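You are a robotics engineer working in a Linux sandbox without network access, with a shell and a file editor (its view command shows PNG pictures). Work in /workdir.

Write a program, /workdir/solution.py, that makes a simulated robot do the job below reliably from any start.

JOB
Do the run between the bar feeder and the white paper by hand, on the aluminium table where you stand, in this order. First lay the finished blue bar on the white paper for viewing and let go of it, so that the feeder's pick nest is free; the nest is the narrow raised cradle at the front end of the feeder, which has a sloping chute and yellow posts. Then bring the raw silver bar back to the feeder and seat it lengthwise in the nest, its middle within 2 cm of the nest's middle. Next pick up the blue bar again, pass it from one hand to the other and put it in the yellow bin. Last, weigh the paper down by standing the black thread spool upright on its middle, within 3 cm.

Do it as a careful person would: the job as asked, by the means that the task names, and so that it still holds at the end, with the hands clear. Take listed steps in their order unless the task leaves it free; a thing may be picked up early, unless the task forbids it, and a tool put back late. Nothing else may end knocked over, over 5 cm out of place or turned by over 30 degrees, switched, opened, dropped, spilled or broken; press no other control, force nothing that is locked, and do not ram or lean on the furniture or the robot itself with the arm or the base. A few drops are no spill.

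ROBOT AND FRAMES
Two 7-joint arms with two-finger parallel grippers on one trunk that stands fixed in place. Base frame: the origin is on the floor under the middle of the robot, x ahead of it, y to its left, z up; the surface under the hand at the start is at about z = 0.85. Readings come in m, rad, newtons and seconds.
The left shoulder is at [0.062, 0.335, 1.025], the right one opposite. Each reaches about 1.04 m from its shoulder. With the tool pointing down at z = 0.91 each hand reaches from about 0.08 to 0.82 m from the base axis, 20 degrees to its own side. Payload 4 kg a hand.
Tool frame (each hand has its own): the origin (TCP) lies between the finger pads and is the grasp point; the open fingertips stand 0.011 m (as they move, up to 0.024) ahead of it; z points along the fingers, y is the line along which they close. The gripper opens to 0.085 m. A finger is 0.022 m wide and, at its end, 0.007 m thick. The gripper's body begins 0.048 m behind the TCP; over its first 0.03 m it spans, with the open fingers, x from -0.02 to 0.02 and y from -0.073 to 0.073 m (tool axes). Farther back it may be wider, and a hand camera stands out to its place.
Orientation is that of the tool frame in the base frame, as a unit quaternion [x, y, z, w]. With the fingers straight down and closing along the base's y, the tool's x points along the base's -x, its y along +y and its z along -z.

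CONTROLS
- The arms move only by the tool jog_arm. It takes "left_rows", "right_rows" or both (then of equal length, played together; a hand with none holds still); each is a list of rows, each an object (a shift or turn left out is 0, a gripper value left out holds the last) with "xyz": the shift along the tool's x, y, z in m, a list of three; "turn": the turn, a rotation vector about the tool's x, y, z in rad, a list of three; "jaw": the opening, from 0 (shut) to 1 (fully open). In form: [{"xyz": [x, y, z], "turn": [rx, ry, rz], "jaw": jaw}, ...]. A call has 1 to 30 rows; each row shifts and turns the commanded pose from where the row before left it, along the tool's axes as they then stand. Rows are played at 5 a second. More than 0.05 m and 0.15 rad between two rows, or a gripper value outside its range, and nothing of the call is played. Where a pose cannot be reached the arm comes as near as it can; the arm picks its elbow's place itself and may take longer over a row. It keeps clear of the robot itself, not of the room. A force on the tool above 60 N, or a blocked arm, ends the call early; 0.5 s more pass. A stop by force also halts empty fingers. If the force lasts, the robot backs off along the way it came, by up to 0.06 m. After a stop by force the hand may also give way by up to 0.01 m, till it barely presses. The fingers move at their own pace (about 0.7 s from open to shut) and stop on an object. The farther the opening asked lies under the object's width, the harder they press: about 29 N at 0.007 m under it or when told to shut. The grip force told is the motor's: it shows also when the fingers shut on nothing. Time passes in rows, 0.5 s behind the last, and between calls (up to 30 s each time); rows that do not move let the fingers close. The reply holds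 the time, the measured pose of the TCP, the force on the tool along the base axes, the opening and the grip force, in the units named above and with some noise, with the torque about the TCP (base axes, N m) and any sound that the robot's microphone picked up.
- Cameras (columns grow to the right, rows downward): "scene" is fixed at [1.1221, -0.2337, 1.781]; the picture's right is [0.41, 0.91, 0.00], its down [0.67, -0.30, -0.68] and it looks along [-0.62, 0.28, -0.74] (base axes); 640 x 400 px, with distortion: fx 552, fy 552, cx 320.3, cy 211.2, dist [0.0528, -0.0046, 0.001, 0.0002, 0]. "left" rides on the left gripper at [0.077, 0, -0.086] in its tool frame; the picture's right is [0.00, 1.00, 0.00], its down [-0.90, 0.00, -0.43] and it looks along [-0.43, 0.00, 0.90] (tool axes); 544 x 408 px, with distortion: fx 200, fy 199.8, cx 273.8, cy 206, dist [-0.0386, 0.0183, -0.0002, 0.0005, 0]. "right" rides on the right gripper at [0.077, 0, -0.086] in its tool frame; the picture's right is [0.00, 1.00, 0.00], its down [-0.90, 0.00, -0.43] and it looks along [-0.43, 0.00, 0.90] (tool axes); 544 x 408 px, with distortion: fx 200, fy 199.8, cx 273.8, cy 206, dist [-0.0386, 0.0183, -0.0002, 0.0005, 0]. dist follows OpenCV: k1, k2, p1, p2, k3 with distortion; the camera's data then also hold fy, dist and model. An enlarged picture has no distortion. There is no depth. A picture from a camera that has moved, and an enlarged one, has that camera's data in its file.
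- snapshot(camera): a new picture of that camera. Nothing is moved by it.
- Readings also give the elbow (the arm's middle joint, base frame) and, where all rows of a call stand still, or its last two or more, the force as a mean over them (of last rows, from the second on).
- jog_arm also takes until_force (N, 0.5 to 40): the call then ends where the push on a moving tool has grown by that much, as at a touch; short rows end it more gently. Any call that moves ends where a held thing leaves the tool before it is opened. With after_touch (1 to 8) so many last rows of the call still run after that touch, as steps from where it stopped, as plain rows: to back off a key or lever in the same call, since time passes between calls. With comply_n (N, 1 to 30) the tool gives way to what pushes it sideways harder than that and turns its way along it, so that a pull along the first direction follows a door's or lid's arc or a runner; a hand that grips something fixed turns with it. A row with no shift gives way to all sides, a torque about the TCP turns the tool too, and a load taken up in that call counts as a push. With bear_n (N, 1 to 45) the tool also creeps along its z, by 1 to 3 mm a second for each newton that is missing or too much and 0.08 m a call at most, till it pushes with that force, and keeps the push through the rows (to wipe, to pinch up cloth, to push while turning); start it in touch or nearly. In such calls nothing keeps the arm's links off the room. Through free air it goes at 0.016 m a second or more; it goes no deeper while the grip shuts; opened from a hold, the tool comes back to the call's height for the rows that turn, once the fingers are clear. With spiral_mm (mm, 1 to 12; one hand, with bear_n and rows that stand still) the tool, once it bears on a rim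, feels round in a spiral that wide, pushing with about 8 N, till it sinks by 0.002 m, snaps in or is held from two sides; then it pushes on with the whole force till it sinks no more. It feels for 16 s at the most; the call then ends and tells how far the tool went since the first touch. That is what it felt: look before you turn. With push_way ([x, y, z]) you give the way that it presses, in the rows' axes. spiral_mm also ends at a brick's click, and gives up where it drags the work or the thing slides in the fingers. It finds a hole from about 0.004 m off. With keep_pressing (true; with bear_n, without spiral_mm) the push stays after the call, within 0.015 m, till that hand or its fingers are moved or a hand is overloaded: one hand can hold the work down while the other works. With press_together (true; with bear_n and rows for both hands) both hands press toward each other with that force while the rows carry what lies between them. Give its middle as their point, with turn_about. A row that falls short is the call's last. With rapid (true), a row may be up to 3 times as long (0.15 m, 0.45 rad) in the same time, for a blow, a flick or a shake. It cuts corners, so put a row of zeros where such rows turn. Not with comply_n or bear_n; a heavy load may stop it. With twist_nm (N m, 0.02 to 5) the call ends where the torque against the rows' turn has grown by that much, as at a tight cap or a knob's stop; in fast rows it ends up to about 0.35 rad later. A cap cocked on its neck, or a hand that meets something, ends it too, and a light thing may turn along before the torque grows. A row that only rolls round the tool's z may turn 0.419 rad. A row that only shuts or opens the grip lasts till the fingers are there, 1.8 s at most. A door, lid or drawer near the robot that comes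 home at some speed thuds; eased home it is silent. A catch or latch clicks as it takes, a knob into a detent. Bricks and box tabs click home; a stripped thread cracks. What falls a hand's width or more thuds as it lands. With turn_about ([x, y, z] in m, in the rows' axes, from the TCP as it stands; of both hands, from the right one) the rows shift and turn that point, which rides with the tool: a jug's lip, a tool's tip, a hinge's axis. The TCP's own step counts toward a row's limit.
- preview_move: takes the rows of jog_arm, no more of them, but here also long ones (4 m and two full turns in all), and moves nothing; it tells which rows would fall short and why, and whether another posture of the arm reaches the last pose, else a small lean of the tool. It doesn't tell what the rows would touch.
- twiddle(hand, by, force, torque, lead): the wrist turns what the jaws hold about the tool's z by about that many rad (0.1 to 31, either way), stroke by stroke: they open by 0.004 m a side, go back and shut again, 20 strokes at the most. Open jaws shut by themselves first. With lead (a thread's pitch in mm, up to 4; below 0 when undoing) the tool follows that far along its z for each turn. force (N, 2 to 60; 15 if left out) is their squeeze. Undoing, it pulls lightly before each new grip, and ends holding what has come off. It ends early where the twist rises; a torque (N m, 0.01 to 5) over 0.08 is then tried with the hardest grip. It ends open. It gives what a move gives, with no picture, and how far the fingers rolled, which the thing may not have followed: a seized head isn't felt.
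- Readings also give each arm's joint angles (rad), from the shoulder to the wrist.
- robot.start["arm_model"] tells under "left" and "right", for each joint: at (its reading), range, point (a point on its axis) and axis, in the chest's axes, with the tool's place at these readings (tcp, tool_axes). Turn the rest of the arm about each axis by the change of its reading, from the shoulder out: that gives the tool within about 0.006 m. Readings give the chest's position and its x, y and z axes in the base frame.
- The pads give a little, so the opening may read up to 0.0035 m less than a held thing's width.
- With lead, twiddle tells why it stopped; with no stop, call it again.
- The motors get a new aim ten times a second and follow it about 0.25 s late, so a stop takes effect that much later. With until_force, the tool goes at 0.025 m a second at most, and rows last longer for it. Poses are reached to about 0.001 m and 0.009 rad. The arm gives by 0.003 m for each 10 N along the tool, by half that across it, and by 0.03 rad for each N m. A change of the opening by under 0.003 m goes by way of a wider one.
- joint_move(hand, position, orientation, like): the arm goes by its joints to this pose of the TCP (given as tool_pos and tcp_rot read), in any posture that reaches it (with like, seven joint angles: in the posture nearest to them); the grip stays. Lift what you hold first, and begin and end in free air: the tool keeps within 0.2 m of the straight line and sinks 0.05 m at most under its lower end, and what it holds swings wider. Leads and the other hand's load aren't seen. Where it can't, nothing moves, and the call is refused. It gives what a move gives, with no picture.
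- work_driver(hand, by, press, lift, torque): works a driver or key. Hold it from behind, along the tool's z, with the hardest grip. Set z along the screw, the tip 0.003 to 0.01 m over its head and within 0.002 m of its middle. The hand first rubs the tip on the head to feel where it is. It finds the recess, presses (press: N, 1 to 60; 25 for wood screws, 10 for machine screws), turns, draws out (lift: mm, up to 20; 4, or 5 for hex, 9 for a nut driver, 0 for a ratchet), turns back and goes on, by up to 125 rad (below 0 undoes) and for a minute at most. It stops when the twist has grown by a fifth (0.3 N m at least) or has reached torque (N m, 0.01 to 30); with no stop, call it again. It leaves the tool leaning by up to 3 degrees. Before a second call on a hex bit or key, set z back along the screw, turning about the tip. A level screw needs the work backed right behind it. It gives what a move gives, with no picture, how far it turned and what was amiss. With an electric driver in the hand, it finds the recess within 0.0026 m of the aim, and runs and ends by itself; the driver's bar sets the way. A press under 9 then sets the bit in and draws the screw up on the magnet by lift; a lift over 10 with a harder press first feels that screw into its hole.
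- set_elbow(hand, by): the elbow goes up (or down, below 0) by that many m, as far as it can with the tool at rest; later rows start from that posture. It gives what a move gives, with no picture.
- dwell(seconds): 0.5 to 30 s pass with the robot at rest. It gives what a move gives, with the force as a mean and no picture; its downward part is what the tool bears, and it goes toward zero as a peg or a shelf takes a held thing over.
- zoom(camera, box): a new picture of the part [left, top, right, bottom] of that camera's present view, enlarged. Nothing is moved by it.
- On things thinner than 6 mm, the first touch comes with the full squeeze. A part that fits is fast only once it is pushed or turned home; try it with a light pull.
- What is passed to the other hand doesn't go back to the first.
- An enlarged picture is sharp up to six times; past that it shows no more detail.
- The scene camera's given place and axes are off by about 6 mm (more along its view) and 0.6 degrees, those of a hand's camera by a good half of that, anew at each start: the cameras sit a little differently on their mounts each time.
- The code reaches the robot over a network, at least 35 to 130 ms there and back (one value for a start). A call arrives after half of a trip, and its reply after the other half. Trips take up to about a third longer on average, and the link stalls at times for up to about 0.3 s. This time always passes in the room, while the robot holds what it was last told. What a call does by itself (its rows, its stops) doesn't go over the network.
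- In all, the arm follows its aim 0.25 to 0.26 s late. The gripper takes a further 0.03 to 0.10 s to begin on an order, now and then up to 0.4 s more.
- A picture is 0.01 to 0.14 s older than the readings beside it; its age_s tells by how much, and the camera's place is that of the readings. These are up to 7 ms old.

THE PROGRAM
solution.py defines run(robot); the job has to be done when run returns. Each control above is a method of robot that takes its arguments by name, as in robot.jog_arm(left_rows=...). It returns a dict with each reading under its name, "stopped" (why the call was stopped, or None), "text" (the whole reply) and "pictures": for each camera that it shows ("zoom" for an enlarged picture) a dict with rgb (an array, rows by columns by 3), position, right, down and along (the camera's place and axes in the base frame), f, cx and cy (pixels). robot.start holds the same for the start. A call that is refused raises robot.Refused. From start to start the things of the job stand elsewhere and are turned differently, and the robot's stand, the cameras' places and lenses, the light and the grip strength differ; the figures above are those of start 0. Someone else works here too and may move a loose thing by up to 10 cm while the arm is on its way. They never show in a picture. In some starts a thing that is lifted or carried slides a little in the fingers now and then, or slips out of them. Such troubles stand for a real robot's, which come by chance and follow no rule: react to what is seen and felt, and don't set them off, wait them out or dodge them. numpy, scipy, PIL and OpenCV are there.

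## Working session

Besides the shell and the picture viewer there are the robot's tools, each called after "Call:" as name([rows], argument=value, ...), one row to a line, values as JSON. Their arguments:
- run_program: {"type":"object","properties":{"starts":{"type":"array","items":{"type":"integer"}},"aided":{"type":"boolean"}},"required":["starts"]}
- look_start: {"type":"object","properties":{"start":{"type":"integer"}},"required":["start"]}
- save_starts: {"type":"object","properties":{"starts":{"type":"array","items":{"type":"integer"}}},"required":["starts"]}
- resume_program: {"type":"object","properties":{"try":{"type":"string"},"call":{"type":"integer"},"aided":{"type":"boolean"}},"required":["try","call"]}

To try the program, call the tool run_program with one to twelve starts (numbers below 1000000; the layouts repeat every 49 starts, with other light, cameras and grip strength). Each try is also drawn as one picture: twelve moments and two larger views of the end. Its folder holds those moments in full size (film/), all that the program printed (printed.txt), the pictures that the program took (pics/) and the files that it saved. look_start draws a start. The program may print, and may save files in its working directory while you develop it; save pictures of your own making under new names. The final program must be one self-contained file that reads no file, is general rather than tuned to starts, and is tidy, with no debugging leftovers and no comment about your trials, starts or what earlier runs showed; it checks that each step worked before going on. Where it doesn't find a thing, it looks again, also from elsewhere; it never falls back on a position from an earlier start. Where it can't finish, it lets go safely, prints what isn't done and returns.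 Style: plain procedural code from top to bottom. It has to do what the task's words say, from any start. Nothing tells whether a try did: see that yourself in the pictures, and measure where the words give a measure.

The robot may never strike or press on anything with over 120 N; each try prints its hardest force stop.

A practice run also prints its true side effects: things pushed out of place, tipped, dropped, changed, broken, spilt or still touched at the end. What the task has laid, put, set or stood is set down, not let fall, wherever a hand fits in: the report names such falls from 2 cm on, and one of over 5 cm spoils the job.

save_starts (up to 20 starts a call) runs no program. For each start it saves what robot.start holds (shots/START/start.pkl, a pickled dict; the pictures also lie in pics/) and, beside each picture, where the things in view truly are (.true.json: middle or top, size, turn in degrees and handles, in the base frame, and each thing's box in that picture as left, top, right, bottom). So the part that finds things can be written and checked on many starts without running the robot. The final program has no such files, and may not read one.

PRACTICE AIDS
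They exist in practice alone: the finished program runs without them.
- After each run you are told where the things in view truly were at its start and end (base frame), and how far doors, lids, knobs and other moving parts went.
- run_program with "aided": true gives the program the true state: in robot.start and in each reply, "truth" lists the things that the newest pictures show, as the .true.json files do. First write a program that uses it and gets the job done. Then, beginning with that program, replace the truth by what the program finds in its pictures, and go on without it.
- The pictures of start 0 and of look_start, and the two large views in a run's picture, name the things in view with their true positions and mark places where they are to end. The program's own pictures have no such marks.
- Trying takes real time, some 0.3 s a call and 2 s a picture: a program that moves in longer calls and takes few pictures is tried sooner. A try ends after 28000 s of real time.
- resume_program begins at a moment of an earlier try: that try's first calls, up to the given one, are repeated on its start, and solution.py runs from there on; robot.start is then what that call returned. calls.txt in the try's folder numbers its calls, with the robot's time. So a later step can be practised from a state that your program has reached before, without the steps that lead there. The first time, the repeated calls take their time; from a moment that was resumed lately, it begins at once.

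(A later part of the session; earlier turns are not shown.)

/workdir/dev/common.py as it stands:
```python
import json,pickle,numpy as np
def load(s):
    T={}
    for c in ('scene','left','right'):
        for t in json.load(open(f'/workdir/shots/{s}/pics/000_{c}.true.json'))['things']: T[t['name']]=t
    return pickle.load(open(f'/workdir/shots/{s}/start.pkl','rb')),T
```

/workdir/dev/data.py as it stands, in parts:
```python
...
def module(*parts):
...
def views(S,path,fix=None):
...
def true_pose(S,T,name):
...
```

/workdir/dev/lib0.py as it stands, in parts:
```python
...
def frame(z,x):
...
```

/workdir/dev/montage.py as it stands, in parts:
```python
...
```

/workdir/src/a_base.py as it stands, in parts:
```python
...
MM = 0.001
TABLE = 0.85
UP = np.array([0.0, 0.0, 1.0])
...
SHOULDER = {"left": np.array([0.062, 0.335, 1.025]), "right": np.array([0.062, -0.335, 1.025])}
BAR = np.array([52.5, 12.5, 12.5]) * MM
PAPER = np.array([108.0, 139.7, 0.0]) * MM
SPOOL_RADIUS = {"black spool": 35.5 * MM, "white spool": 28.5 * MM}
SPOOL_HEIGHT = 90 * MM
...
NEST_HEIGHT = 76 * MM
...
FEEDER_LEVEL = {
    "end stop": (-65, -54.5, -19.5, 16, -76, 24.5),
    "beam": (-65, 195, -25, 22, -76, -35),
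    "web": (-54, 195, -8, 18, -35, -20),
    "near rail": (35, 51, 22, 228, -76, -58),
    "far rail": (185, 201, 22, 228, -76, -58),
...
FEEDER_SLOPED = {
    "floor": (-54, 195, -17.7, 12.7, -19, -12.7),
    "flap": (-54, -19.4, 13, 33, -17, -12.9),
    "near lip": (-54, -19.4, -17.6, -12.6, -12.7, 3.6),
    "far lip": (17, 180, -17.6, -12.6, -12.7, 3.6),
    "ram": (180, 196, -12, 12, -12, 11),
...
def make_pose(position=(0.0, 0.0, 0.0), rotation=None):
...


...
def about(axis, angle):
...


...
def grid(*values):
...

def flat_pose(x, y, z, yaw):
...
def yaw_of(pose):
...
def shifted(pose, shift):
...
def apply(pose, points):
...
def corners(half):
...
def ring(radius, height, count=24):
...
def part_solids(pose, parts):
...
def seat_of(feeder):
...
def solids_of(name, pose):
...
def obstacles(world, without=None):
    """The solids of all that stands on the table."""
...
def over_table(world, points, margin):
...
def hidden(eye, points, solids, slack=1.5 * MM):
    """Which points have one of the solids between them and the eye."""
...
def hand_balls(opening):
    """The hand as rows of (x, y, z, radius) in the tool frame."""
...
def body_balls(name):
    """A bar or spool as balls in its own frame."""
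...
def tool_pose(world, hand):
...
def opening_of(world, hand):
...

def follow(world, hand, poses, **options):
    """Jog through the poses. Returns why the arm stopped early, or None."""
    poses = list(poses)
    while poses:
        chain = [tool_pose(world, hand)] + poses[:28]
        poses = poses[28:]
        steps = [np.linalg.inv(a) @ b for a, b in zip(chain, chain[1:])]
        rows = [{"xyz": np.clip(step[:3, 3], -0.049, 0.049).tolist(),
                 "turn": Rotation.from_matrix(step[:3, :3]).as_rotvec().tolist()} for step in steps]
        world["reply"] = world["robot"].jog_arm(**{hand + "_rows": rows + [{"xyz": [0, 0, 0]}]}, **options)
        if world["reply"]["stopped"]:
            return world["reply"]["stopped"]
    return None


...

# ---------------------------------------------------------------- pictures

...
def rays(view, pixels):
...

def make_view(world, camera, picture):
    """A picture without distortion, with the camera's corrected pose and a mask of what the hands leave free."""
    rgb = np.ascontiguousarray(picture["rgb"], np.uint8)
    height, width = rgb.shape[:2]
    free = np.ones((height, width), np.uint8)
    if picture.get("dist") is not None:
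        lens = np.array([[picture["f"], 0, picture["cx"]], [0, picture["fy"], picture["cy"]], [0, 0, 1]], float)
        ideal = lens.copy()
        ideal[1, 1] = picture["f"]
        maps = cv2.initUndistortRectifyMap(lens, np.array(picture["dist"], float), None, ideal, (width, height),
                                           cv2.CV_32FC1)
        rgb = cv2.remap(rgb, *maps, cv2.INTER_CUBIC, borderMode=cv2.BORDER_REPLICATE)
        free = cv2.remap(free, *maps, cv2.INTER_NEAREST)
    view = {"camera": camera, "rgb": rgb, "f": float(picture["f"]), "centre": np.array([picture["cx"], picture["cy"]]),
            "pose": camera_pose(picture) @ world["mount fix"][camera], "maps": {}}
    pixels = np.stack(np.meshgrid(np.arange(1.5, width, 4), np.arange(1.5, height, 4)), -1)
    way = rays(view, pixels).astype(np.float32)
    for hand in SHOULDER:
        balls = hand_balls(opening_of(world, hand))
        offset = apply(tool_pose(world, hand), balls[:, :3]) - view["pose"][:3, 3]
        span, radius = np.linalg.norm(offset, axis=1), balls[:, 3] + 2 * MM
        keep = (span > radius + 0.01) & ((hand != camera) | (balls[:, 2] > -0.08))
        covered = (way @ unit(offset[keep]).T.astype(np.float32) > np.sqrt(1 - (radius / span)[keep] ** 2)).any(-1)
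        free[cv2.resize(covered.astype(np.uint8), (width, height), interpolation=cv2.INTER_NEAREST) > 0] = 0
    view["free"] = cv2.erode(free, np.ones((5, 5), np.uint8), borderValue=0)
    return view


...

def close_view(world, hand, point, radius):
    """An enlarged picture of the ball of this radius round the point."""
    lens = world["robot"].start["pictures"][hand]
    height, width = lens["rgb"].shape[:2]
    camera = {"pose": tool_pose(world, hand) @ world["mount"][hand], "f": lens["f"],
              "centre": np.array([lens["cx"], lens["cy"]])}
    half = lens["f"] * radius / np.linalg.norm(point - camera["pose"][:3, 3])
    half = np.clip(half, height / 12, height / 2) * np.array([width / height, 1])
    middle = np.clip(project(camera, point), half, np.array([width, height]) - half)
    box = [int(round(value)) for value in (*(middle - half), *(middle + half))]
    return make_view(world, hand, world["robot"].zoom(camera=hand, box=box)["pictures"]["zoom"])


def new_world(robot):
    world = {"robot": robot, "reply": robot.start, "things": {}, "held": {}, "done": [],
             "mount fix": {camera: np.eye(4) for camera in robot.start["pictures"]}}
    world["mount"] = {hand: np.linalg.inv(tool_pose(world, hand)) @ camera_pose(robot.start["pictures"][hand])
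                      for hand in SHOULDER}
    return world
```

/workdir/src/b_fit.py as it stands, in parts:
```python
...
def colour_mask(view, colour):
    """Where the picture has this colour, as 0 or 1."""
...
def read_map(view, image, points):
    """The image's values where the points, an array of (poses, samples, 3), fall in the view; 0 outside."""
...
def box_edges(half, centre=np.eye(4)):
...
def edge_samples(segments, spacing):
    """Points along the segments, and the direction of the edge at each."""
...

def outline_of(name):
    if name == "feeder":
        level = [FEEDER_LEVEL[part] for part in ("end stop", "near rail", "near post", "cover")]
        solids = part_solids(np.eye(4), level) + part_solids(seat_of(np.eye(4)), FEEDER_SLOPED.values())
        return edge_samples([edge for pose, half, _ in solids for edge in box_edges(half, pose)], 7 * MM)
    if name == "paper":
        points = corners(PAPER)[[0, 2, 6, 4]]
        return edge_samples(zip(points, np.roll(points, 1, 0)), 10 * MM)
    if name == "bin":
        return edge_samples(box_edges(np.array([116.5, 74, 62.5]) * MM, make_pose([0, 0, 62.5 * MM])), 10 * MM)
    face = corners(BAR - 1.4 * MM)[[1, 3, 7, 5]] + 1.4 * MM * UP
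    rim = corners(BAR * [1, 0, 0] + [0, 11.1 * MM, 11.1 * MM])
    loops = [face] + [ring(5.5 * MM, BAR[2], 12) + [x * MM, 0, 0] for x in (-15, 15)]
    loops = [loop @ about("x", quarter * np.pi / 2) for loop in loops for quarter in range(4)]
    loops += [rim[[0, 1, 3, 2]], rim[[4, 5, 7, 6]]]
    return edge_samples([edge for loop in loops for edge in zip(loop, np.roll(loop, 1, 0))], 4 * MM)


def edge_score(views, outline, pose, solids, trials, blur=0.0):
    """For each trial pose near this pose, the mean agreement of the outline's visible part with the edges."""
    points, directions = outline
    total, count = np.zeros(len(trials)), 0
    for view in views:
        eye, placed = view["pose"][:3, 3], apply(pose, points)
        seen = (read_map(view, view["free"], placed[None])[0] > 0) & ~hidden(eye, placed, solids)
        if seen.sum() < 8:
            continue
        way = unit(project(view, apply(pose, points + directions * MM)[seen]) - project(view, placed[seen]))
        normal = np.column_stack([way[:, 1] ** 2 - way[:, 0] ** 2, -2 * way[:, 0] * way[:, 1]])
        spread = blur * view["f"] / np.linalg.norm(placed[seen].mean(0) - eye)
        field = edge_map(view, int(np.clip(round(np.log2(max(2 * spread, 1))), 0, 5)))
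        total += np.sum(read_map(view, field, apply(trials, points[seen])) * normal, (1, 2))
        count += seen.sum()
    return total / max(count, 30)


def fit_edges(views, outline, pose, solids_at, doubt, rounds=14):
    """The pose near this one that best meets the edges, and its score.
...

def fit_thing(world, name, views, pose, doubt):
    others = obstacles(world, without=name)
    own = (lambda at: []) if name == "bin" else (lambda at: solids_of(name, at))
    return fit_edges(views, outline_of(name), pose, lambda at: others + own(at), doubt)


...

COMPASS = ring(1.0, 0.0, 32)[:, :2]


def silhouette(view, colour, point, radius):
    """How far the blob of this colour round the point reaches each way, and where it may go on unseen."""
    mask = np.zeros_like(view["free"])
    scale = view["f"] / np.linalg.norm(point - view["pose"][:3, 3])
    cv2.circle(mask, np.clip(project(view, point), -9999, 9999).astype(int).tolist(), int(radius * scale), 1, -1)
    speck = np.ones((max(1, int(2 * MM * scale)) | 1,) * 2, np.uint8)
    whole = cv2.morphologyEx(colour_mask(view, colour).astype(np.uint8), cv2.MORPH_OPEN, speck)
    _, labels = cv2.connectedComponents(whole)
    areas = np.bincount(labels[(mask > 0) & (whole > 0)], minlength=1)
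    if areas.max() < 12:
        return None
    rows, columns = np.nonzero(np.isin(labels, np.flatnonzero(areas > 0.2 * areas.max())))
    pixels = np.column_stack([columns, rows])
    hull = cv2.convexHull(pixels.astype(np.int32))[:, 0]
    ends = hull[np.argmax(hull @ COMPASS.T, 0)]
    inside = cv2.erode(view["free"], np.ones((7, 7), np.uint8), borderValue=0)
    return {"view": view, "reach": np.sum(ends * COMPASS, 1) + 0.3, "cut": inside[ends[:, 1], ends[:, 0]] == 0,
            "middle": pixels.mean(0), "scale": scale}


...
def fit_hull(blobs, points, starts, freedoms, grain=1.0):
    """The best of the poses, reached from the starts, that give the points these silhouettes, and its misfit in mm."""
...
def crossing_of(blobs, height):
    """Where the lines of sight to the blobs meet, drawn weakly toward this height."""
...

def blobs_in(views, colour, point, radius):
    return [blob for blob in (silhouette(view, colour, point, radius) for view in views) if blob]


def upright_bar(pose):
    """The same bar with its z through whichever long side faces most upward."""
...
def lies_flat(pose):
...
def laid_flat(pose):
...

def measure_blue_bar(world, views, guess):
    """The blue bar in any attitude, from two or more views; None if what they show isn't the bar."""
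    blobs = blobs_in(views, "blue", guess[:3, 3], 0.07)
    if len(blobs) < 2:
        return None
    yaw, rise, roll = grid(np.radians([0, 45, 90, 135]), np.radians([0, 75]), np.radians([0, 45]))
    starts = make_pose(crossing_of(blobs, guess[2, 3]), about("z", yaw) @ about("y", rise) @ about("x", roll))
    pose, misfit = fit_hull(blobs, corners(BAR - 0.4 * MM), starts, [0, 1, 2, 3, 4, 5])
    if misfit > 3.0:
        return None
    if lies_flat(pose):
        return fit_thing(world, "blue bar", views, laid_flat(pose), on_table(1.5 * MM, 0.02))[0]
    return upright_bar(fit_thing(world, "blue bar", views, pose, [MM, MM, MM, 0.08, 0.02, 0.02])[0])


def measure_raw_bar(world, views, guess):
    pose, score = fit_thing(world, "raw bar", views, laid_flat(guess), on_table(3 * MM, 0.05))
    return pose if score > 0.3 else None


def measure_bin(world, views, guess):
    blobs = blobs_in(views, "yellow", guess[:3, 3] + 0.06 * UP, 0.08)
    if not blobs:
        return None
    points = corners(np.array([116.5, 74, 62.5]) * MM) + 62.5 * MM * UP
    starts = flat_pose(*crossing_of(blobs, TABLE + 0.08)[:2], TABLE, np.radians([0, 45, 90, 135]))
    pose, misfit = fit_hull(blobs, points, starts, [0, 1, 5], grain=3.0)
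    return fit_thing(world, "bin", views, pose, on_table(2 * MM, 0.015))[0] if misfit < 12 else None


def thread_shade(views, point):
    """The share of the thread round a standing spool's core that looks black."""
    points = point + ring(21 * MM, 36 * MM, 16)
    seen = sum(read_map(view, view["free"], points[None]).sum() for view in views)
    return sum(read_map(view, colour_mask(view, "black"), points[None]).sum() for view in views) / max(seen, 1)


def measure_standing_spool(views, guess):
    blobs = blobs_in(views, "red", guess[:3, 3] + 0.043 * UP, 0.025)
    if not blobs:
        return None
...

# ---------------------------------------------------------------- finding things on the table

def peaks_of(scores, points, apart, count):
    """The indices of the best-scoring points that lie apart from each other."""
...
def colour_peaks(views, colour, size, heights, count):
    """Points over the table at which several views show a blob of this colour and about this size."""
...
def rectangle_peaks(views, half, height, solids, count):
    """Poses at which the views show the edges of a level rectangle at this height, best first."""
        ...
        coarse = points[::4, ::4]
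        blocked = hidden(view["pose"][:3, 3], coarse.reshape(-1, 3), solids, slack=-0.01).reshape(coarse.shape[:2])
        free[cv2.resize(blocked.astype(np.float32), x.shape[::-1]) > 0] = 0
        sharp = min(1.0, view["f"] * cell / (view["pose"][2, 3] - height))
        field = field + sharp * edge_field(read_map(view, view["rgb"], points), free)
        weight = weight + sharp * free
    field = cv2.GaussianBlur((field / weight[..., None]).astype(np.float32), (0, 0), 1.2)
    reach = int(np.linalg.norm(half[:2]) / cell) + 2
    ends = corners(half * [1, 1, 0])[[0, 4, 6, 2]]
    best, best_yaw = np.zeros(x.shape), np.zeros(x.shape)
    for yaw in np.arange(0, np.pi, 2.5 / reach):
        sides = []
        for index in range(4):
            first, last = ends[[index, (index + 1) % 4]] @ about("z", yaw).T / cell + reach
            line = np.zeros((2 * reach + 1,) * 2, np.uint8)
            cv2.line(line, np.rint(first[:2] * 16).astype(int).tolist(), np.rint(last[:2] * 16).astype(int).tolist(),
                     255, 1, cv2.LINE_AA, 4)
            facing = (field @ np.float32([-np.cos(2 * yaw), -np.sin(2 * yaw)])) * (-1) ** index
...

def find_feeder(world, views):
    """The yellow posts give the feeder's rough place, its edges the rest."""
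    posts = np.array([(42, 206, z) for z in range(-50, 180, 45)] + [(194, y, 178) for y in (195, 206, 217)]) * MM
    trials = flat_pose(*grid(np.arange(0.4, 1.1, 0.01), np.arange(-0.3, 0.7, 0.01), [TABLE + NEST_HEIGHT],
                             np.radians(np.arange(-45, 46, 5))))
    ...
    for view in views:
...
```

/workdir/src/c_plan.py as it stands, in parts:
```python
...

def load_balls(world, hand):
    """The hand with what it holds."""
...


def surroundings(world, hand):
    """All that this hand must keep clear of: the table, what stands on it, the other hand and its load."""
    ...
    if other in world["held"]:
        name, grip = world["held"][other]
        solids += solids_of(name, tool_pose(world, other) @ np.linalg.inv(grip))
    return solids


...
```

```bash
cd /workdir; python3 - <<'E'
p='src/b_fit.py';s=open(p).read()

a=s.index('def outline_of');b=s.index('def edge_score')
s=s[:a]+'''def loop_edges(points):
    return list(zip(points, np.roll(points, 1, 0)))


def rectangle(half_x, half_y, height):
    return np.array([(x * half_x, y * half_y, height) for x, y in ((-1, -1), (1, -1), (1, 1), (-1, 1))])


def outline_of(name):
    """The edges by which the thing is recognised, in its own frame."""
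    if name == "feeder":
        level = [FEEDER_LEVEL[part] for part in ("end stop", "near rail", "near post", "cover")]
        solids = part_solids(np.eye(4), level) + part_solids(seat_of(np.eye(4)), FEEDER_SLOPED.values())
        return edge_samples([edge for pose, half, _ in solids for edge in box_edges(half, pose)], 7 * MM)
    if name == "paper":
        return edge_samples(loop_edges(rectangle(*PAPER)), 10 * MM)
    if name == "bin":
        rim, floor = loop_edges(rectangle(116.5, 74, 125) * MM), loop_edges(rectangle(110.5, 68.5, 4) * MM)
        front = np.array([(114, -60, 76), (114, 60, 76)]) * MM
        return edge_samples([rim[0], rim[1], rim[3], front] + floor, 8 * MM)
    if name == "blue bar":
        return edge_samples(box_edges(BAR - 0.6 * MM), 4 * MM)
    holes = [ring(5.5 * MM, BAR[2], 16) + [x * MM, 0, 0] for x in (-15, 15)]
    loops = [rectangle(BAR[0], BAR[1], 11.1 * MM)] + holes
    return edge_samples([edge for loop in loops for edge in loop_edges(loop)], 4 * MM)


'''+s[b:]

a=s.index('def fit_thing');b=s.index('COMPASS =')
s=s[:a]+'''def fit_thing(world, name, views, starts, doubt):
    """The best edge fit from any of the start poses, and its score."""
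    others, outline = obstacles(world, without=name), outline_of(name)
    own = (lambda at: []) if name == "bin" else (lambda at: solids_of(name, at))
    return max((fit_edges(views, outline, start, lambda at: others + own(at), doubt) for start in starts),
               key=lambda fit: fit[1])


def in_plane(shift, yaw):
    return [shift, shift, 0, 0, 0, yaw]


def mount_error(views, mount):
    """How a hand camera really sits, from where it sees the pads of the fully open fingers."""
    inner, outer, tip, root = 42.5, 50, 11, -26.5
    lines = [((11, inner, root), (11, inner, tip - 4)), ((11, outer, root), (11, outer, tip - 4)),
             ((-11, inner, root), (-11, inner, tip - 4)), ((-7, inner, tip), (7, inner, tip)),
             ((11, inner, root), (11, outer, root))]
    segments = [apply(np.linalg.inv(mount), np.array(line) * [MM, side * MM, MM]) for line in lines for side in (-1, 1)]
    whole = [dict(view, pose=np.eye(4), free=np.ones_like(view["free"]), maps={}) for view in views]
    seen, score = fit_edges(whole, edge_samples(segments, 1.5 * MM), np.eye(4), lambda at: [], [3 * MM] * 3 + [0] * 3)
    return np.linalg.inv(seen) if score > 0.3 else np.eye(4)


'''+s[b:]

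s=s.replace('def silhouette(view, colour, point, radius):','def silhouette(view, colour, point, radius, solids):')
s=s.replace('''    inside = cv2.erode(view["free"], np.ones((7, 7), np.uint8), borderValue=0)
    return {"view": view, "reach": np.sum(ends * COMPASS, 1) + 0.3, "cut": inside[ends[:, 1], ends[:, 0]] == 0,
            "middle": pixels.mean(0), "scale": scale}''','''    cut = cv2.erode(view["free"], np.ones((7, 7), np.uint8), borderValue=0)[ends[:, 1], ends[:, 0]] == 0
    eye = view["pose"][:3, 3]
    cut |= hidden(eye, eye + rays(view, ends + 3 * COMPASS) * view["f"] / scale, solids, slack=0.03)
    return {"view": view, "reach": np.sum(ends * COMPASS, 1) + 0.3, "cut": cut, "middle": pixels.mean(0), "scale": scale}''')
s=s.replace('''def blobs_in(views, colour, point, radius):
    return [blob for blob in (silhouette(view, colour, point, radius) for view in views) if blob]''','''def blobs_in(views, colour, point, radius, solids=()):
    return [blob for blob in (silhouette(view, colour, point, radius, solids) for view in views) if blob]''')

a=s.index('def measure_blue_bar');b=s.index('# ---------------------------------------------------------------- finding')
s=s[:a]+'''def measure_blue_bar(world, views, guess):
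    """One view tells how the bar has shifted on the face it lies on; several give any attitude."""
    blobs = blobs_in(views, "blue", guess[:3, 3], 0.07, obstacles(world, without="blue bar"))
    if len(blobs) < min(len(views), 2):
        return None
    if len(views) == 1:
        pose, misfit = fit_hull(blobs, corners(BAR - 0.4 * MM), [guess], [0, 1, 5])
        return fit_thing(world, "blue bar", views, [pose], in_plane(0.7 * MM, 0.01))[0] if misfit < 2.0 else None
    yaw, rise, roll = grid(np.radians([0, 45, 90, 135]), np.radians([0, 75]), np.radians([0, 45]))
    starts = make_pose(crossing_of(blobs, guess[2, 3]), about("z", yaw) @ about("y", rise) @ about("x", roll))
    pose, misfit = fit_hull(blobs, corners(BAR - 0.4 * MM), starts, [0, 1, 2, 3, 4, 5])
    if misfit > 3.0:
        return None
    if lies_flat(pose):
        return fit_thing(world, "blue bar", views, [laid_flat(pose)], in_plane(MM, 0.02))[0]
    return upright_bar(fit_thing(world, "blue bar", views, [pose], [MM, MM, MM, 0.08, 0.02, 0.02])[0])


def measure_raw_bar(world, views, guess):
    starts = guess @ flat_pose(*grid(np.array([-8, 0, 8]) * MM, np.array([-5, 0, 5]) * MM), 0.0, 0.0)
    pose, score = fit_thing(world, "raw bar", views, starts, in_plane(2 * MM, 0.04))
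    return pose if score > 0.3 else None


def measure_bin(world, views, guess):
    blobs = blobs_in(views, "yellow", guess[:3, 3] + 0.06 * UP, 0.08)
    if not blobs:
        return None
    points = corners(np.array([116.5, 74, 62.5]) * MM) + 62.5 * MM * UP
    starts = flat_pose(*crossing_of(blobs, TABLE + 0.08)[:2], TABLE, np.radians([0, 45, 90, 135]))
    starts = np.array([guess, fit_hull(blobs, points, starts, [0, 1, 5], grain=3.0)[0]])
    starts = np.concatenate([starts, starts @ flat_pose(0.0, 0.0, 0.0, np.pi)])
    pose, score = fit_thing(world, "bin", views, starts, in_plane(3 * MM, 0.02))
    return pose if score > 0.3 else None


def measure_spool(world, views, guess):
    """A standing spool, by its red core."""
    blobs = blobs_in(views, "red", guess[:3, 3] + 0.043 * UP, 0.025)
    if not blobs:
        return None
    points = np.vstack([ring(13.6 * MM, 45 * MM), ring(13.6 * MM, 39 * MM)])
    start = flat_pose(*crossing_of(blobs, TABLE + 0.088)[:2], TABLE + SPOOL_HEIGHT / 2, 0.0)
    pose, misfit = fit_hull(blobs, points, [start], [0, 1])
    return pose if misfit < 1 + 3 / blobs[0]["scale"] / MM else None


def thread_of(views, pose):
    """Which spool stands here, by the share of black round its core."""
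    points = pose[:3, 3] + ring(21 * MM, 36 * MM, 16)
    seen = sum(read_map(view, view["free"], points[None]).sum() for view in views)
    black = sum(read_map(view, colour_mask(view, "black"), points[None]).sum() for view in views)
    return "black spool" if black > 0.25 * seen else "white spool"


def measure(world, name, views, guess):
    """The thing's pose as these close views show it near the guess; None if they don't show it there."""
    if name == "feeder":
        pose, score = fit_thing(world, name, views, [guess], in_plane(2.5 * MM, 0.01))
        return pose if score > 0.25 else None
    if name == "paper":
        pose, score = fit_thing(world, name, views, [guess], in_plane(4 * MM, 0.02))
        return pose if score > 0.35 else None
    if name in SPOOL_RADIUS:
        pose = measure_spool(world, views, guess)
        return pose if pose is not None and thread_of(views, pose) == name else None
    return {"blue bar": measure_blue_bar, "raw bar": measure_raw_bar, "bin": measure_bin}[name](world, views, guess)


def measure_in_hand(world, name, view, guess):
    """A held bar can only slide between the pads and swivel on them. None if the view doesn't show it."""
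    if name == "blue bar":
        blobs = blobs_in([view], "blue", guess[:3, 3], 0.05)
        if not blobs:
            return None
        starts = [fit_hull(blobs, corners(BAR - 0.4 * MM), [guess], [0, 2, 4])[0]]
    else:
        slide, swivel = grid(np.arange(-16, 17, 8) * MM, np.radians([-12, 0, 12]))
        starts = guess @ make_pose(np.outer(slide, [1, 0, 0]), about("y", swivel))
    pose, score = fit_thing(world, name, [view], starts, [2 * MM, 0, 1.5 * MM, 0, 0.04, 0])
    return pose if score > 0.2 else None


'''+s[b:]
s=s.replace('''    ends = corners(half * [1, 1, 0])[[0, 4, 6, 2]]
''','''    ends = rectangle(half[0], half[1], 0.0)
''')
a=s.index('def find_feeder')
s=s[:a]+'''def feeder_guesses(world, views):
    """The yellow posts give the feeder's rough place for each way it may be turned; its edges tell which is right."""
    posts = np.array([(42, 206, z) for z in range(-50, 180, 45)] + [(194, y, 178) for y in (195, 206, 217)]) * MM
    thin = []
    for view in views:
        yellow = colour_mask(view, "yellow")
        wide = cv2.dilate(cv2.morphologyEx(yellow, cv2.MORPH_OPEN, np.ones((25, 25))), np.ones((15, 15)))
        thin.append(cv2.GaussianBlur(cv2.dilate(yellow * (1 - wide), np.ones((3, 3))), (0, 0), 2))
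    for yaw in sorted(np.radians(np.arange(-40, 41, 5)), key=abs):
        trials = flat_pose(*grid(np.arange(0.4, 1.1, 0.007), np.arange(-0.3, 0.7, 0.007)), TABLE + NEST_HEIGHT, yaw)
        votes = sum(read_map(view, mask, apply(trials, posts)).mean(1) for view, mask in zip(views, thin))
        for index in peaks_of(votes, trials[:, :3, 3], 0.02, 5):
            pose, score = fit_thing(world, "feeder", hand_views(views), [trials[index]], in_plane(8 * MM, 0.02))
            if score > 0.25:
                yield pose


def hand_views(views):
    return [view for view in views if view["camera"] != "scene"]


def guesses(world, name, views):
    """Rough poses at which these wide views may show the thing, the likeliest first."""
    if name == "feeder":
        return list(itertools.islice(feeder_guesses(world, views), 1))
    if name == "blue bar":
        found = [make_pose(point) for point, _ in colour_peaks(views, "blue", 0.025, [0.015, 0.04, 0.065, 0.09], 4)]
    elif name == "bin":
        found = [make_pose(point - 0.06 * UP) for point, _ in colour_peaks(views, "yellow", 0.12, [0.06], 2)]
    elif name in SPOOL_RADIUS:
        peaks = colour_peaks(views, "red", 0.028, [0.088], 5)
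        found = [measure_spool(world, hand_views(views), make_pose(point - 0.043 * UP))
                 for point, votes in peaks if votes > 0.3 * len(views)]
        found = [pose for pose in found if pose is not None and thread_of(hand_views(views), pose) == name]
    else:
        half, height = (PAPER, TABLE) if name == "paper" else (BAR, TABLE + 2 * BAR[2])
        peaks = rectangle_peaks(hand_views(views), half, height, obstacles(world, without=name), 8)
        found = [shifted(pose, -half[2] * UP) for pose, _ in peaks]
    return [pose for pose in found if over_table(world, pose[:3, 3], 0.0)][:3]
'''
open(p,'w').write(s)

p='src/a_base.py';s=open(p).read()
a=s.index('def follow(');b=s.index('# ---------------------------------------------------------------- pictures')
s=s[:a]+'\n'.join([])+s[b:]
s=s.replace('''    for hand in SHOULDER:
        balls = hand_balls(opening_of(world, hand))
        offset''','''    for hand in SHOULDER:
        balls = hand_balls(opening_of(world, hand)) if show_load else load_balls(world, hand)
        offset''')
s=s.replace('def make_view(world, camera, picture):','def make_view(world, camera, picture, show_load=False):')
s=s.replace('def close_view(world, hand, point, radius):','def close_view(world, hand, point, radius, show_load=False):')
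s=s.replace('''box=box)["pictures"]["zoom"])''','''box=box)["pictures"]["zoom"], show_load)''')
s=s.replace('''"things": {}, "held": {}, "done": [],''','''"things": {}, "sure": set(), "held": {}, "passed": False,''')
s=s.replace('''# ---------------------------------------------------------------- pictures''','''def held_pose(world, hand):
    return tool_pose(world, hand) @ np.linalg.inv(world["held"][hand][1])


def load_balls(world, hand):
    """The hand with what it holds."""
    balls = hand_balls(opening_of(world, hand))
    if hand in world["held"]:
        name, grip = world["held"][hand]
        body = body_balls(name)
        balls = np.vstack([balls, np.column_stack([apply(np.linalg.inv(grip), body[:, :3]), body[:, 3]])])
    return balls


# ---------------------------------------------------------------- pictures''')
open(p,'w').write(s)
p='src/c_plan.py';s=open(p).read()
a=s.index('def load_balls');b=s.index('def surroundings')
s=s[:a]+s[b:]
s=s.replace('''        name, grip = world["held"][other]
        solids += solids_of(name, tool_pose(world, other) @ np.linalg.inv(grip))
''','''        solids += solids_of(world["held"][other][0], held_pose(world, other))
''')
open(p,'w').write(s)
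E
cat > dev/t_find.py <<'E'
from data import *
import time
S=module('a_base.py','b_fit.py')
np.set_printoptions(suppress=True,linewidth=200)
BLUE=pickle.load(open('/workdir/dev/blue.pkl','rb'))
def err(P,T,sym=np.pi):
    if P is None: return 'NONE'
    d=(S.yaw_of(P)-S.yaw_of(T)+sym/2)%sym-sym/2
    return '%s %.0f'%(np.round((P-T)[:3,3]*1000).astype(int),np.degrees(d))
ft=S.fit_thing;last=[0]
def spy(*a,**k):
    r=ft(*a,**k);last[0]=r[1];return r
S.fit_thing=spy
for s in eval(sys.argv[2]) if len(sys.argv)>2 else (4,10,13,15,16,18,19,24,2,3,12,17):
    w,V=views(S,f'/workdir/runs/006_start{s}')
    T={n:true_pose(S,V[0]['truth'],n) for n in ('feeder','blue bar','raw bar','bin','paper','black spool','white spool')}
    T['blue bar']=BLUE[s]
    for h,tag in (('left','feeder'),('right','bin')):
        e=S.mount_error([v for v in V if v['tag']==tag][:1],w['mount'][h])
        for v in V:
            if v['camera']==h: v['pose']=v['pose']@e
    W=[v for v in V if v['tag'] in('start','survey')]
    tg={'feeder':'feeder','blue bar':'blue','raw bar':'raw','bin':'bin','paper':'paper','black spool':'spool','white spool':None}
    t=time.time();o=[]
    for n in ('feeder','bin','black spool','white spool','blue bar','paper','raw bar'):
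        if sys.argv[1]=='all' or n in sys.argv[1]:
            G=S.guesses(w,n,W);o+=['|',n[:3],len(G)]
            if G:
                o+=[err(G[0],T[n]) if n not in('bin','blue bar') else '']
                vs=[v for v in V if v['tag']==tg[n]]
                if vs:
                    if n=='raw bar': vs=vs[1:]
                    P=S.measure(w,n,vs,G[0]);o+=['>',err(P,T[n],6.283 if n=='bin' else np.pi),'%.2f'%last[0]]
                    if n=='blue bar' and P is not None: o+=[np.degrees(np.arcsin(P[2,:2])).round(),err(S.measure(w,n,vs[:1],P),T[n])]
        w['things'][n]=T[n]
    print(s,*o,'t=%.0f'%(time.time()-t),flush=True)
E
cd dev; export OMP_NUM_THREADS=1 OPENBLAS_NUM_THREADS=1; python3 t_find.py all '(4,10,13,15,16,18)' > o1.txt 2>&1 & (sleep 1; python3 t_find.py all '(19,24,2,3,12,17)' > o2.txt 2>&1); wait; cat o1.txt o2.txt | sed 's/\[ */[/g; s/  */ /g'
```

```text
4 | fee 1 [2 1 0] 0 > [0 0 0] 0 0.40 | bin 2 > [0 0 0] 0 0.77 | bla 1 [-1 -3 0] 0 > [-1 0 0] 0 0.77 | whi 1 [0 0 0] 0 | blu 3 > [1 0 -3] 0 0.65 [-3. 3.] [0 3 -3] -0 | pap 3 [2 2 0] 0 > [0 -1 0] 0 0.80 | raw 3 [-13 -581 1] 15 > NONE 0.00 t=18
10 | fee 1 [-2 -1 0] 0 > [-1 -1 0] 0 0.40 | bin 1 > [-3 2 0] 0 0.65 | bla 1 [1 -1 0] 0 > [-1 -1 0] 0 0.65 | whi 1 [-1 0 0] 0 | blu 3 > [-2 0 0] -0 0.55 [0. 0.] [-2 -1 0] -0 | pap 3 [0 0 0] 0 > [-1 0 0] -0 0.82 | raw 3 [-2 0 1] 0 > [0 -1 1] -0 0.52 t=16
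13 | fee 1 [2 1 0] -0 > [2 2 0] -0 0.49 | bin 2 > [1 2 0] 0 0.60 | bla 1 [3 1 0] 0 > [1 2 0] 0 0.60 | whi 1 [1 3 0] 0 | blu 3 > [3 2 -2] 0 0.68 [25. -2.] [3 2 -2] 0 | pap 3 [2 2 0] 0 > [2 1 0] -0 0.85 | raw 3 [-1 3 1] 0 > [3 1 1] -0 0.62 t=19
15 | fee 1 [-2 -2 0] 0 > [-3 -1 0] -0 0.48 | bin 2 > [-3 0 0] 0 0.62 | bla 1 [-2 -1 0] 0 > [-2 -2 0] 0 0.62 | whi 1 [0 -2 0] 0 | blu 3 > [-4 0 0] 0 0.60 [0. 0.] [-3 -1 0] -0 | pap 3 [-2 2 0] 0 > [-4 1 0] -0 0.79 | raw 3 [-2 1 1] 0 > [-2 1 1] -0 0.59 t=15
16 | fee 1 [-3 0 0] -0 > [-2 -1 0] 0 0.45 | bin 2 > [-4 1 0] 0 0.67 | bla 1 [-1 0 0] 0 > [-2 -1 0] 0 0.67 | whi 1 [-3 -1 0] 0 | blu 3 > [-3 -1 -1] 0 0.56 [-69. 1.] [-3 -1 -1] -0 | pap 3 [-2 2 0] 0 > [-3 0 0] 0 0.76 | raw 3 [0 -3 1] 0 > [-1 0 1] 0 0.61 t=12
18 | fee 1 [1 4 0] 0 > [1 3 0] 0 0.45 | bin 2 > [-1 -1 0] -0 0.69 | bla 1 [1 2 0] 0 > [1 2 0] 0 0.69 | whi 1 [1 2 0] 0 | blu 3 > [1 3 -3] 0 0.68 [-1. -36.] [1 3 -3] -0 | pap 3 [2 2 0] 0 > [1 4 0] 0 0.84 | raw 3 [0 3 1] 0 > [3 2 1] 0 0.54 t=12
19 | fee 1 [2 -1 0] 0 > [1 -2 0] 0 0.41 | bin 2 > [-4 1 0] -0 0.69 | bla 1 [2 -4 0] 0 > [1 -1 0] 0 0.69 | whi 1 [1 -2 0] 0 | blu 3 > [0 -1 0] -0 0.68 [0. -1.] [0 -1 0] -0 | pap 3 [-2 0 0] 0 > [1 -2 0] 0 0.52 | raw 3 [-2 1 1] 0 > [2 -2 1] -0 0.49 t=18
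24 | fee 1 [-2 -2 0] 0 > [-2 -1 0] 0 0.41 | bin 1 > [1 7 0] 0 0.57 | bla 1 [-1 -2 0] 0 > [-2 -2 0] 0 0.57 | whi 1 [-2 -1 0] 0 | blu 3 > [-2 -2 0] 0 0.58 [0. 0.] [-2 -1 0] 0 | pap 3 [0 0 0] 0 > [-3 -1 0] -0 0.86 | raw 3 [-1 -2 1] -1 > [-1 -1 1] -0 0.56 t=16
2 | fee 1 [1 1 0] 0 > [-1 1 0] -0 0.48 | bin 2 > [-4 1 0] -1 0.65 | bla 1 [4 -1 0] 0 > [-1 0 0] 0 0.65 | whi 1 [1 1 0] 0 | blu 3 > [-1 0 -1] 0 0.62 [0. 0.] [-1 0 -1] -0 | pap 3 [2 3 0] 1 > [0 1 0] -0 0.80 | raw 3 [0 1 1] 5 > [1 0 1] -0 0.60 t=19
3 | fee 1 [2 0 0] 0 > [-1 1 0] -0 0.41 | bin 2 > [-2 0 0] -1 0.75 | bla 1 [2 1 0] 0 > [-1 1 0] 0 0.75 | whi 1 [1 -1 0] 0 | blu 3 > [-1 0 0] 0 0.60 [0. 0.] [-1 1 0] -0 | pap 3 [0 0 0] 0 > [0 2 0] -0 0.84 | raw 3 [-1 1 1] 0 > NONE 0.20 t=15
12 | fee 1 [2 -1 0] 0 > [1 -2 0] 0 0.41 | bin 1 > [-4 -1 0] 1 0.64 | bla 1 [-1 -2 0] 0 > [1 -2 0] 0 0.64 | whi 1 [-1 -1 0] 0 | blu 3 > [1 -2 1] -0 0.64 [-3. 3.] NONE | pap 3 [-2 0 0] 0 > [1 -2 0] 0 0.83 | raw 3 [-3 -2 1] 0 > [1 -2 1] 0 0.61 t=12
17 | fee 1 [1 2 0] 0 > [1 2 0] 0 0.39 | bin 1 > [-1 -1 0] 1 0.70 | bla 1 [0 2 0] 0 > [1 2 0] 0 0.70 | whi 1 [0 0 0] 0 | blu 3 > [1 2 -1] -0 0.65 [0. 35.] [1 3 -1] -0 | pap 3 [0 2 0] 0 > [1 1 0] 0 0.87 | raw 3 [2 1 1] 0 > [2 2 1] 0 0.47 t=12
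```

```bash
cd /workdir/dev; cat > t_v.py <<'E'
from data import *
S=module('a_base.py','b_fit.py')
np.set_printoptions(suppress=True,linewidth=200,precision=2)
from scipy.spatial.transform import Rotation
for s in (15,18,13,16):
    w,V=views(S,f'/workdir/runs/006_start{s}')
    F=true_pose(S,V[0]['truth'],'feeder')
    for v in [v for v in V if v['tag']=='feeder']:
        w['reply']=v['reply'];m=np.linalg.inv(S.tool_pose(w,'left'))@v['pose'];d=np.linalg.inv(w['mount']['left'])@m
        e=S.mount_error([v],w['mount']['left']);e2=S.mount_error([v],m)
        o=[]
        for f in (np.eye(4),e,e2):
            u=dict(v,pose=v['pose']@f);P,sc=S.fit_thing(w,'feeder',[u],[F],S.in_plane(.002,.01));o.append((P-F)[:2,3]*1e3)
        print(s,d[:3,3]*1e3,Rotation.from_matrix(d[:3,:3]).as_rotvec()*1e3,e[:3,3]*1e3,e2[:3,3]*1e3,*o)
E
python3 t_v.py; cat t_cal.py
```

```text
15 [0.12 1.43 0.59] [-2.86  0.9  -1.56] [0.7  0.64 0.01] [ 0.4  -1.03 -0.54] [-2.32  0.38] [-2.79 -0.42] [-1.27  0.11]
15 [-0.34  1.39  0.28] [-3.4   0.94  0.49] [0.7  0.67 0.08] [ 0.95 -1.02 -0.18] [ 0.16 -0.14] [-0.47 -0.99] [ 1.29 -1.02]
18 [-1.31 -1.65 -0.29] [-3.72 -4.9  -1.87] [-0.83 -4.    1.54] [ 0.98 -2.81  2.06] [-3.42  2.41] [0.76 2.91] [-0.54  1.17]
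18 [-1.19 -1.62  0.22] [-3.84 -3.95  0.06] [-0.93 -5.18  1.27] [ 0.7  -3.89  1.05] [-1.24  2.11] [3.81 2.56] [2.27 0.91]
13 [-1.71 -1.28 -0.3 ] [-0.12 -4.8  -0.91] [-3.82 -2.66  6.28] [-1.33 -0.93  6.76] [-1.69 -1.77] [1.59 1.93] [-0.34 -0.34]
13 [-2.09 -1.3   0.25] [ 0.1  -2.35 -2.24] [-3.91 -2.69  6.2 ] [-1.63 -1.39  5.96] [ 0.44 -2.58] [3.83 1.99] [ 2.15 -0.35]
16 [ 2.29  0.92 -0.13] [-0.08 -2.46 -0.9 ] [0.46 0.53 0.68] [-1.6  -0.56  1.11] [-1.28 -1.01] [-1.9  -1.36] [-0.54  0.65]
16 [ 1.81  0.76 -0.49] [-1.24 -2.62 -1.19] [0.47 0.48 0.84] [-1.1  -0.52  1.61] [-1.36 -1.49] [ 0.58 -1.7 ] [ 1.74 -0.03]
from data import *
import time
S=module('a_base.py','b_fit.py')
np.set_printoptions(suppress=True,linewidth=200)
ims=[]
for s in (4,10,13,15,16,18,19,24,2,3,12,17):
    w,V=views(S,f'/workdir/runs/006_start{s}')
    F=true_pose(S,V[0]['truth'],'feeder')
    FV=[v for v in V if v['tag']=='feeder']
    E=[]
    for v in (FV[0],[v for v in V if v['tag']=='paper'][0]):
        w['reply']=v['reply'];e,sc=S.mount_error(v,S.tool_pose(w,'left'),S.opening_of(w,'left'));E.append((e,sc))
    e=E[0][0]
    out=[]
    for fix in (np.eye(4),e):
        VV=[dict(v,pose=v['pose']@fix) for v in FV]
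        P,sc=S.fit_thing(w,'feeder',VV,F,[.004,.004,.004,0,0,.01]);out.append((np.round((P-F)[:3,3]*1000,1),round(S.yaw_of(P),3),round(sc,2)))
    print(s,*[f"{np.round(e[:3,3]*1000,1)} {S.yaw_of(e):.3f} {sc:.2f} |" for e,sc in E],*out[0],'->',*out[1])
```

```bash
cd /workdir/dev; cat > t_v.py <<'E'
from data import *
S=module('a_base.py','b_fit.py')
np.set_printoptions(suppress=True,linewidth=200,precision=1)
from scipy.spatial.transform import Rotation
for s in (18,13):
    w,V=views(S,f'/workdir/runs/006_start{s}')
    for v in [v for v in V if v['camera']=='left']:
        w['reply']=v['reply'];m=np.linalg.inv(S.tool_pose(w,'left'))@v['pose']
        print(s,v['tag'],m[:3,3]*1e3,Rotation.from_matrix(w['mount']['left'][:3,:3].T@m[:3,:3]).as_rotvec()*1e3,v['reply']['left_joint angles'][6])
E
python3 t_v.py
```

```text
18 start [ 76.    0.5 -86.7] [0. 0. 0.] 2.505
18 survey [ 78.1  -0.9 -86.2] [-3.2 -3.9 -0. ] -0.438
18 survey [ 77.3  -0.8 -86.1] [-2.6 -4.6 -1. ] -0.403
18 feeder [ 77.6  -0.8 -86.3] [-3.7 -4.9 -1.9] -0.035
18 feeder [ 77.4  -0.7 -85.8] [-3.8 -4.   0.1] -0.246
18 blue [ 77.2  -1.  -85.7] [-3.9 -4.4 -1.2] -0.264
18 blue [ 77.7  -0.6 -86.3] [-2.9 -5.1 -0.4] 0.049
18 blue [ 77.6  -0.4 -85.7] [-3.9 -3.8 -0.3] -0.147
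18 raw [ 77.1  -1.3 -86.7] [-3.4 -3.3 -1.1] 0.075
18 raw [ 77.3  -1.2 -86.2] [-4.6 -3.  -0.5] -0.424
18 spool [ 77.4  -0.4 -86.2] [-4.4 -3.8 -1.8] 0.017
18 paper [ 77.1  -1.1 -86.7] [-3.6 -3.2 -1.7] 0.297
13 start [ 76.3   0.8 -86.7] [0. 0. 0.] 2.646
13 survey [ 77.4  -0.9 -86.4] [ 1.8 -2.4 -0.7] -0.442
13 survey [ 77.6  -0.8 -86.4] [ 1.3 -3.2 -0.7] -0.321
13 feeder [ 77.6  -0.9 -86.4] [-0.1 -4.8 -0.9] 0.033
13 feeder [ 77.4  -1.3 -85.9] [ 0.1 -2.4 -2.2] -0.188
13 blue [ 77.  -1. -86.] [-0.2 -3.3 -1. ] -0.208
13 blue [ 77.5  -0.8 -86.7] [ 1.7 -2.2 -2.2] 0.113
13 blue [ 77.1  -1.2 -86. ] [ 1.3 -3.5 -0.6] -0.002
13 raw [ 76.6  -0.9 -86.9] [-0.7 -4.  -0.8] 0.073
13 raw [ 77.3  -1.  -86.6] [-1.7 -4.4 -2. ] -0.407
13 spool [ 77.8  -0.4 -86.3] [ 0.1 -4.2 -2. ] -0.478
13 paper [ 77.3  -0.7 -86.7] [ 0.4 -4.5 -1. ] 0.36
```

```bash
cd /workdir/dev; cat > t_v.py <<'E'
from data import *
import common
S=module('a_base.py','b_fit.py')
np.set_printoptions(suppress=True,linewidth=200,precision=1)
from scipy.spatial.transform import Rotation
N=S.about('y',-np.radians(25.5))@S.about('z',np.pi/2)
def row(m): return np.r_[m[:3,3]*1e3,Rotation.from_matrix(m[:3,:3]@N.T).as_rotvec()*1e3]
for h in ('left','right'):
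    A=np.array([row(S.new_world(types.SimpleNamespace(start=common.load(s)[0]))['mount'][h]) for s in range(40)]);print(h,A.mean(0),A.std(0))
    B=[]
    for s in (4,10,13,15,16,18,19,24,2,3,12,17):
        w,V=views(S,f'/workdir/runs/006_start{s}');b=[]
        for v in [v for v in V if v['camera']==h and v['tag']!='start']:
            w['reply']=v['reply'];b.append(row(np.linalg.inv(S.tool_pose(w,h))@v['pose']))
        print('  ',s,A[s],np.mean(b,0),(A[s]+np.mean(b,0))/2)
E
python3 t_v.py
```

```text
left [ 76.8  -0.2 -86.7   0.    0.3   0.5] [0.7 0.8 0.1 0.9 1.  1. ]
   4 [ 77.6   0.2 -86.5   1.    0.6   0.8] [ 76.3  -0.1 -86.9  -1.    0.4   0.1] [ 77.    0.  -86.7   0.    0.5   0.4]
   10 [ 77.9  -0.5 -86.7   0.1  -0.5   0. ] [ 76.6   0.8 -87.1   0.1   1.3  -0.5] [ 77.2   0.2 -86.9   0.1   0.4  -0.2]
   13 [ 76.3   0.8 -86.7  -1.3  -0.2  -1.3] [ 77.3  -0.9 -86.4   2.5   0.2  -1. ] [ 76.8  -0.1 -86.5   0.6   0.   -1.2]
   15 [ 77.8   0.1 -86.6   0.7   1.7   0.7] [ 76.4   0.1 -87.   -0.4  -0.8  -0.4] [ 77.1   0.1 -86.8   0.2   0.4   0.1]
   16 [ 77.3  -1.2 -86.6  -1.6   0.5  -0.8] [ 76.9   1.1 -87.    1.5  -0.4  -0.2] [ 77.1  -0.1 -86.8  -0.1   0.1  -0.5]
   18 [ 76.    0.5 -86.7  -2.4   1.7  -0.4] [ 77.4  -0.8 -86.2   1.6  -1.9   0.5] [ 76.7  -0.2 -86.4  -0.4  -0.1   0. ]
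   19 [ 76.6  -0.9 -86.6  -1.4   0.8   0.5] [ 77.2   0.7 -86.5   0.2   0.8   0.2] [ 76.9  -0.1 -86.5  -0.6   0.8   0.3]
   24 [ 77.6  -0.4 -86.6  -0.6   1.6   1.9] [ 76.5   0.4 -87.1  -0.1  -1.1   1.3] [ 77.1   0.  -86.8  -0.3   0.2   1.6]
   2 [ 77.9   0.2 -86.7  -0.7  -1.1   0.5] [ 76.2   0.4 -87.2   0.5   1.2   0.5] [ 77.1   0.3 -86.9  -0.1   0.    0.5]
   3 [ 77.2   0.3 -86.6   0.8   2.5   1.1] [ 76.4  -0.4 -86.9  -0.9  -0.8   0.4] [ 76.8  -0.  -86.8  -0.    0.9   0.7]
   12 [ 76.8  -1.1 -86.7   0.1  -0.7  -0.1] [ 77.3   0.9 -86.7   0.3   0.9  -0.4] [ 77.   -0.1 -86.7   0.2   0.1  -0.3]
   17 [ 76.4   1.  -86.7   0.3  -0.2  -0.1] [ 77.1  -1.2 -86.7  -0.2   1.1  -0.5] [ 76.7  -0.1 -86.7   0.    0.4  -0.3]
right [ 76.9  -0.1 -84.7  -0.    0.3   0.4] [0.5 0.5 0.3 0.9 1.  1. ]
   4 [ 76.8   0.2 -84.9   0.8   0.2   0.7] [ 76.   -0.5 -85.5  -0.8   1.6  -0.1] [ 76.4  -0.2 -85.2   0.    0.9   0.3]
   10 [ 77.4   0.5 -84.5   0.2  -0.7  -0. ] [ 75.4  -0.5 -85.1   0.1   2.   -1.1] [ 76.4   0.  -84.8   0.1   0.6  -0.5]
   13 [ 76.1  -0.2 -84.8  -1.2   0.   -1.1] [ 76.7  -0.1 -84.6   1.9  -0.   -1.5] [ 76.4  -0.2 -84.7   0.4  -0.   -1.3]
   15 [ 77.2   0.5 -84.8   0.2   2.    0.4] [ 76.3  -0.5 -85.1  -0.3  -1.8   0.4] [ 76.7  -0.  -84.9  -0.    0.1   0.4]
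   16 [ 77.6   0.2 -84.5  -1.5   0.8  -0.9] [ 75.3  -0.1 -85.    1.6  -0.1  -0.2] [ 76.4   0.1 -84.8   0.    0.3  -0.5]
   18 [ 76.5  -0.3 -84.6  -2.1   1.6  -0.4] [ 76.5   0.3 -84.4   2.4  -1.7   0.1] [ 76.5  -0.  -84.5   0.2  -0.1  -0.1]
   19 [ 77.6  -0.1 -85.2  -0.   -0.1   0.4] [ 75.8   0.2 -85.3   0.4   0.7   0. ] [ 76.7   0.1 -85.3   0.2   0.3   0.2]
   24 [ 77.1   0.3 -85.   -1.    1.1   1.9] [ 76.   -0.4 -85.4  -0.2  -1.2   1.2] [ 76.6  -0.  -85.2  -0.6  -0.1   1.6]
   2 [ 77.    0.5 -84.7  -0.6  -0.9   0.9] [ 75.7  -1.  -85.   -0.2   1.9   0. ] [ 76.3  -0.2 -84.8  -0.4   0.5   0.5]
   3 [ 77.    0.5 -85.1   0.3   1.6   1.5] [ 76.3  -0.6 -85.2  -0.8  -1.    0.6] [ 76.6  -0.  -85.1  -0.3   0.3   1.1]
   12 [ 77.4  -0.1 -84.9   0.2  -0.7  -0.1] [ 75.8   0.1 -85.1   0.5   0.9  -0.3] [ 76.6   0.  -85.    0.3   0.1  -0.2]
   17 [ 76.3   0.  -84.4   0.2  -0.6   0. ] [ 76.6  -0.3 -84.7  -0.1   1.1  -0.9] [ 76.4  -0.1 -84.6   0.1   0.3  -0.4]
```

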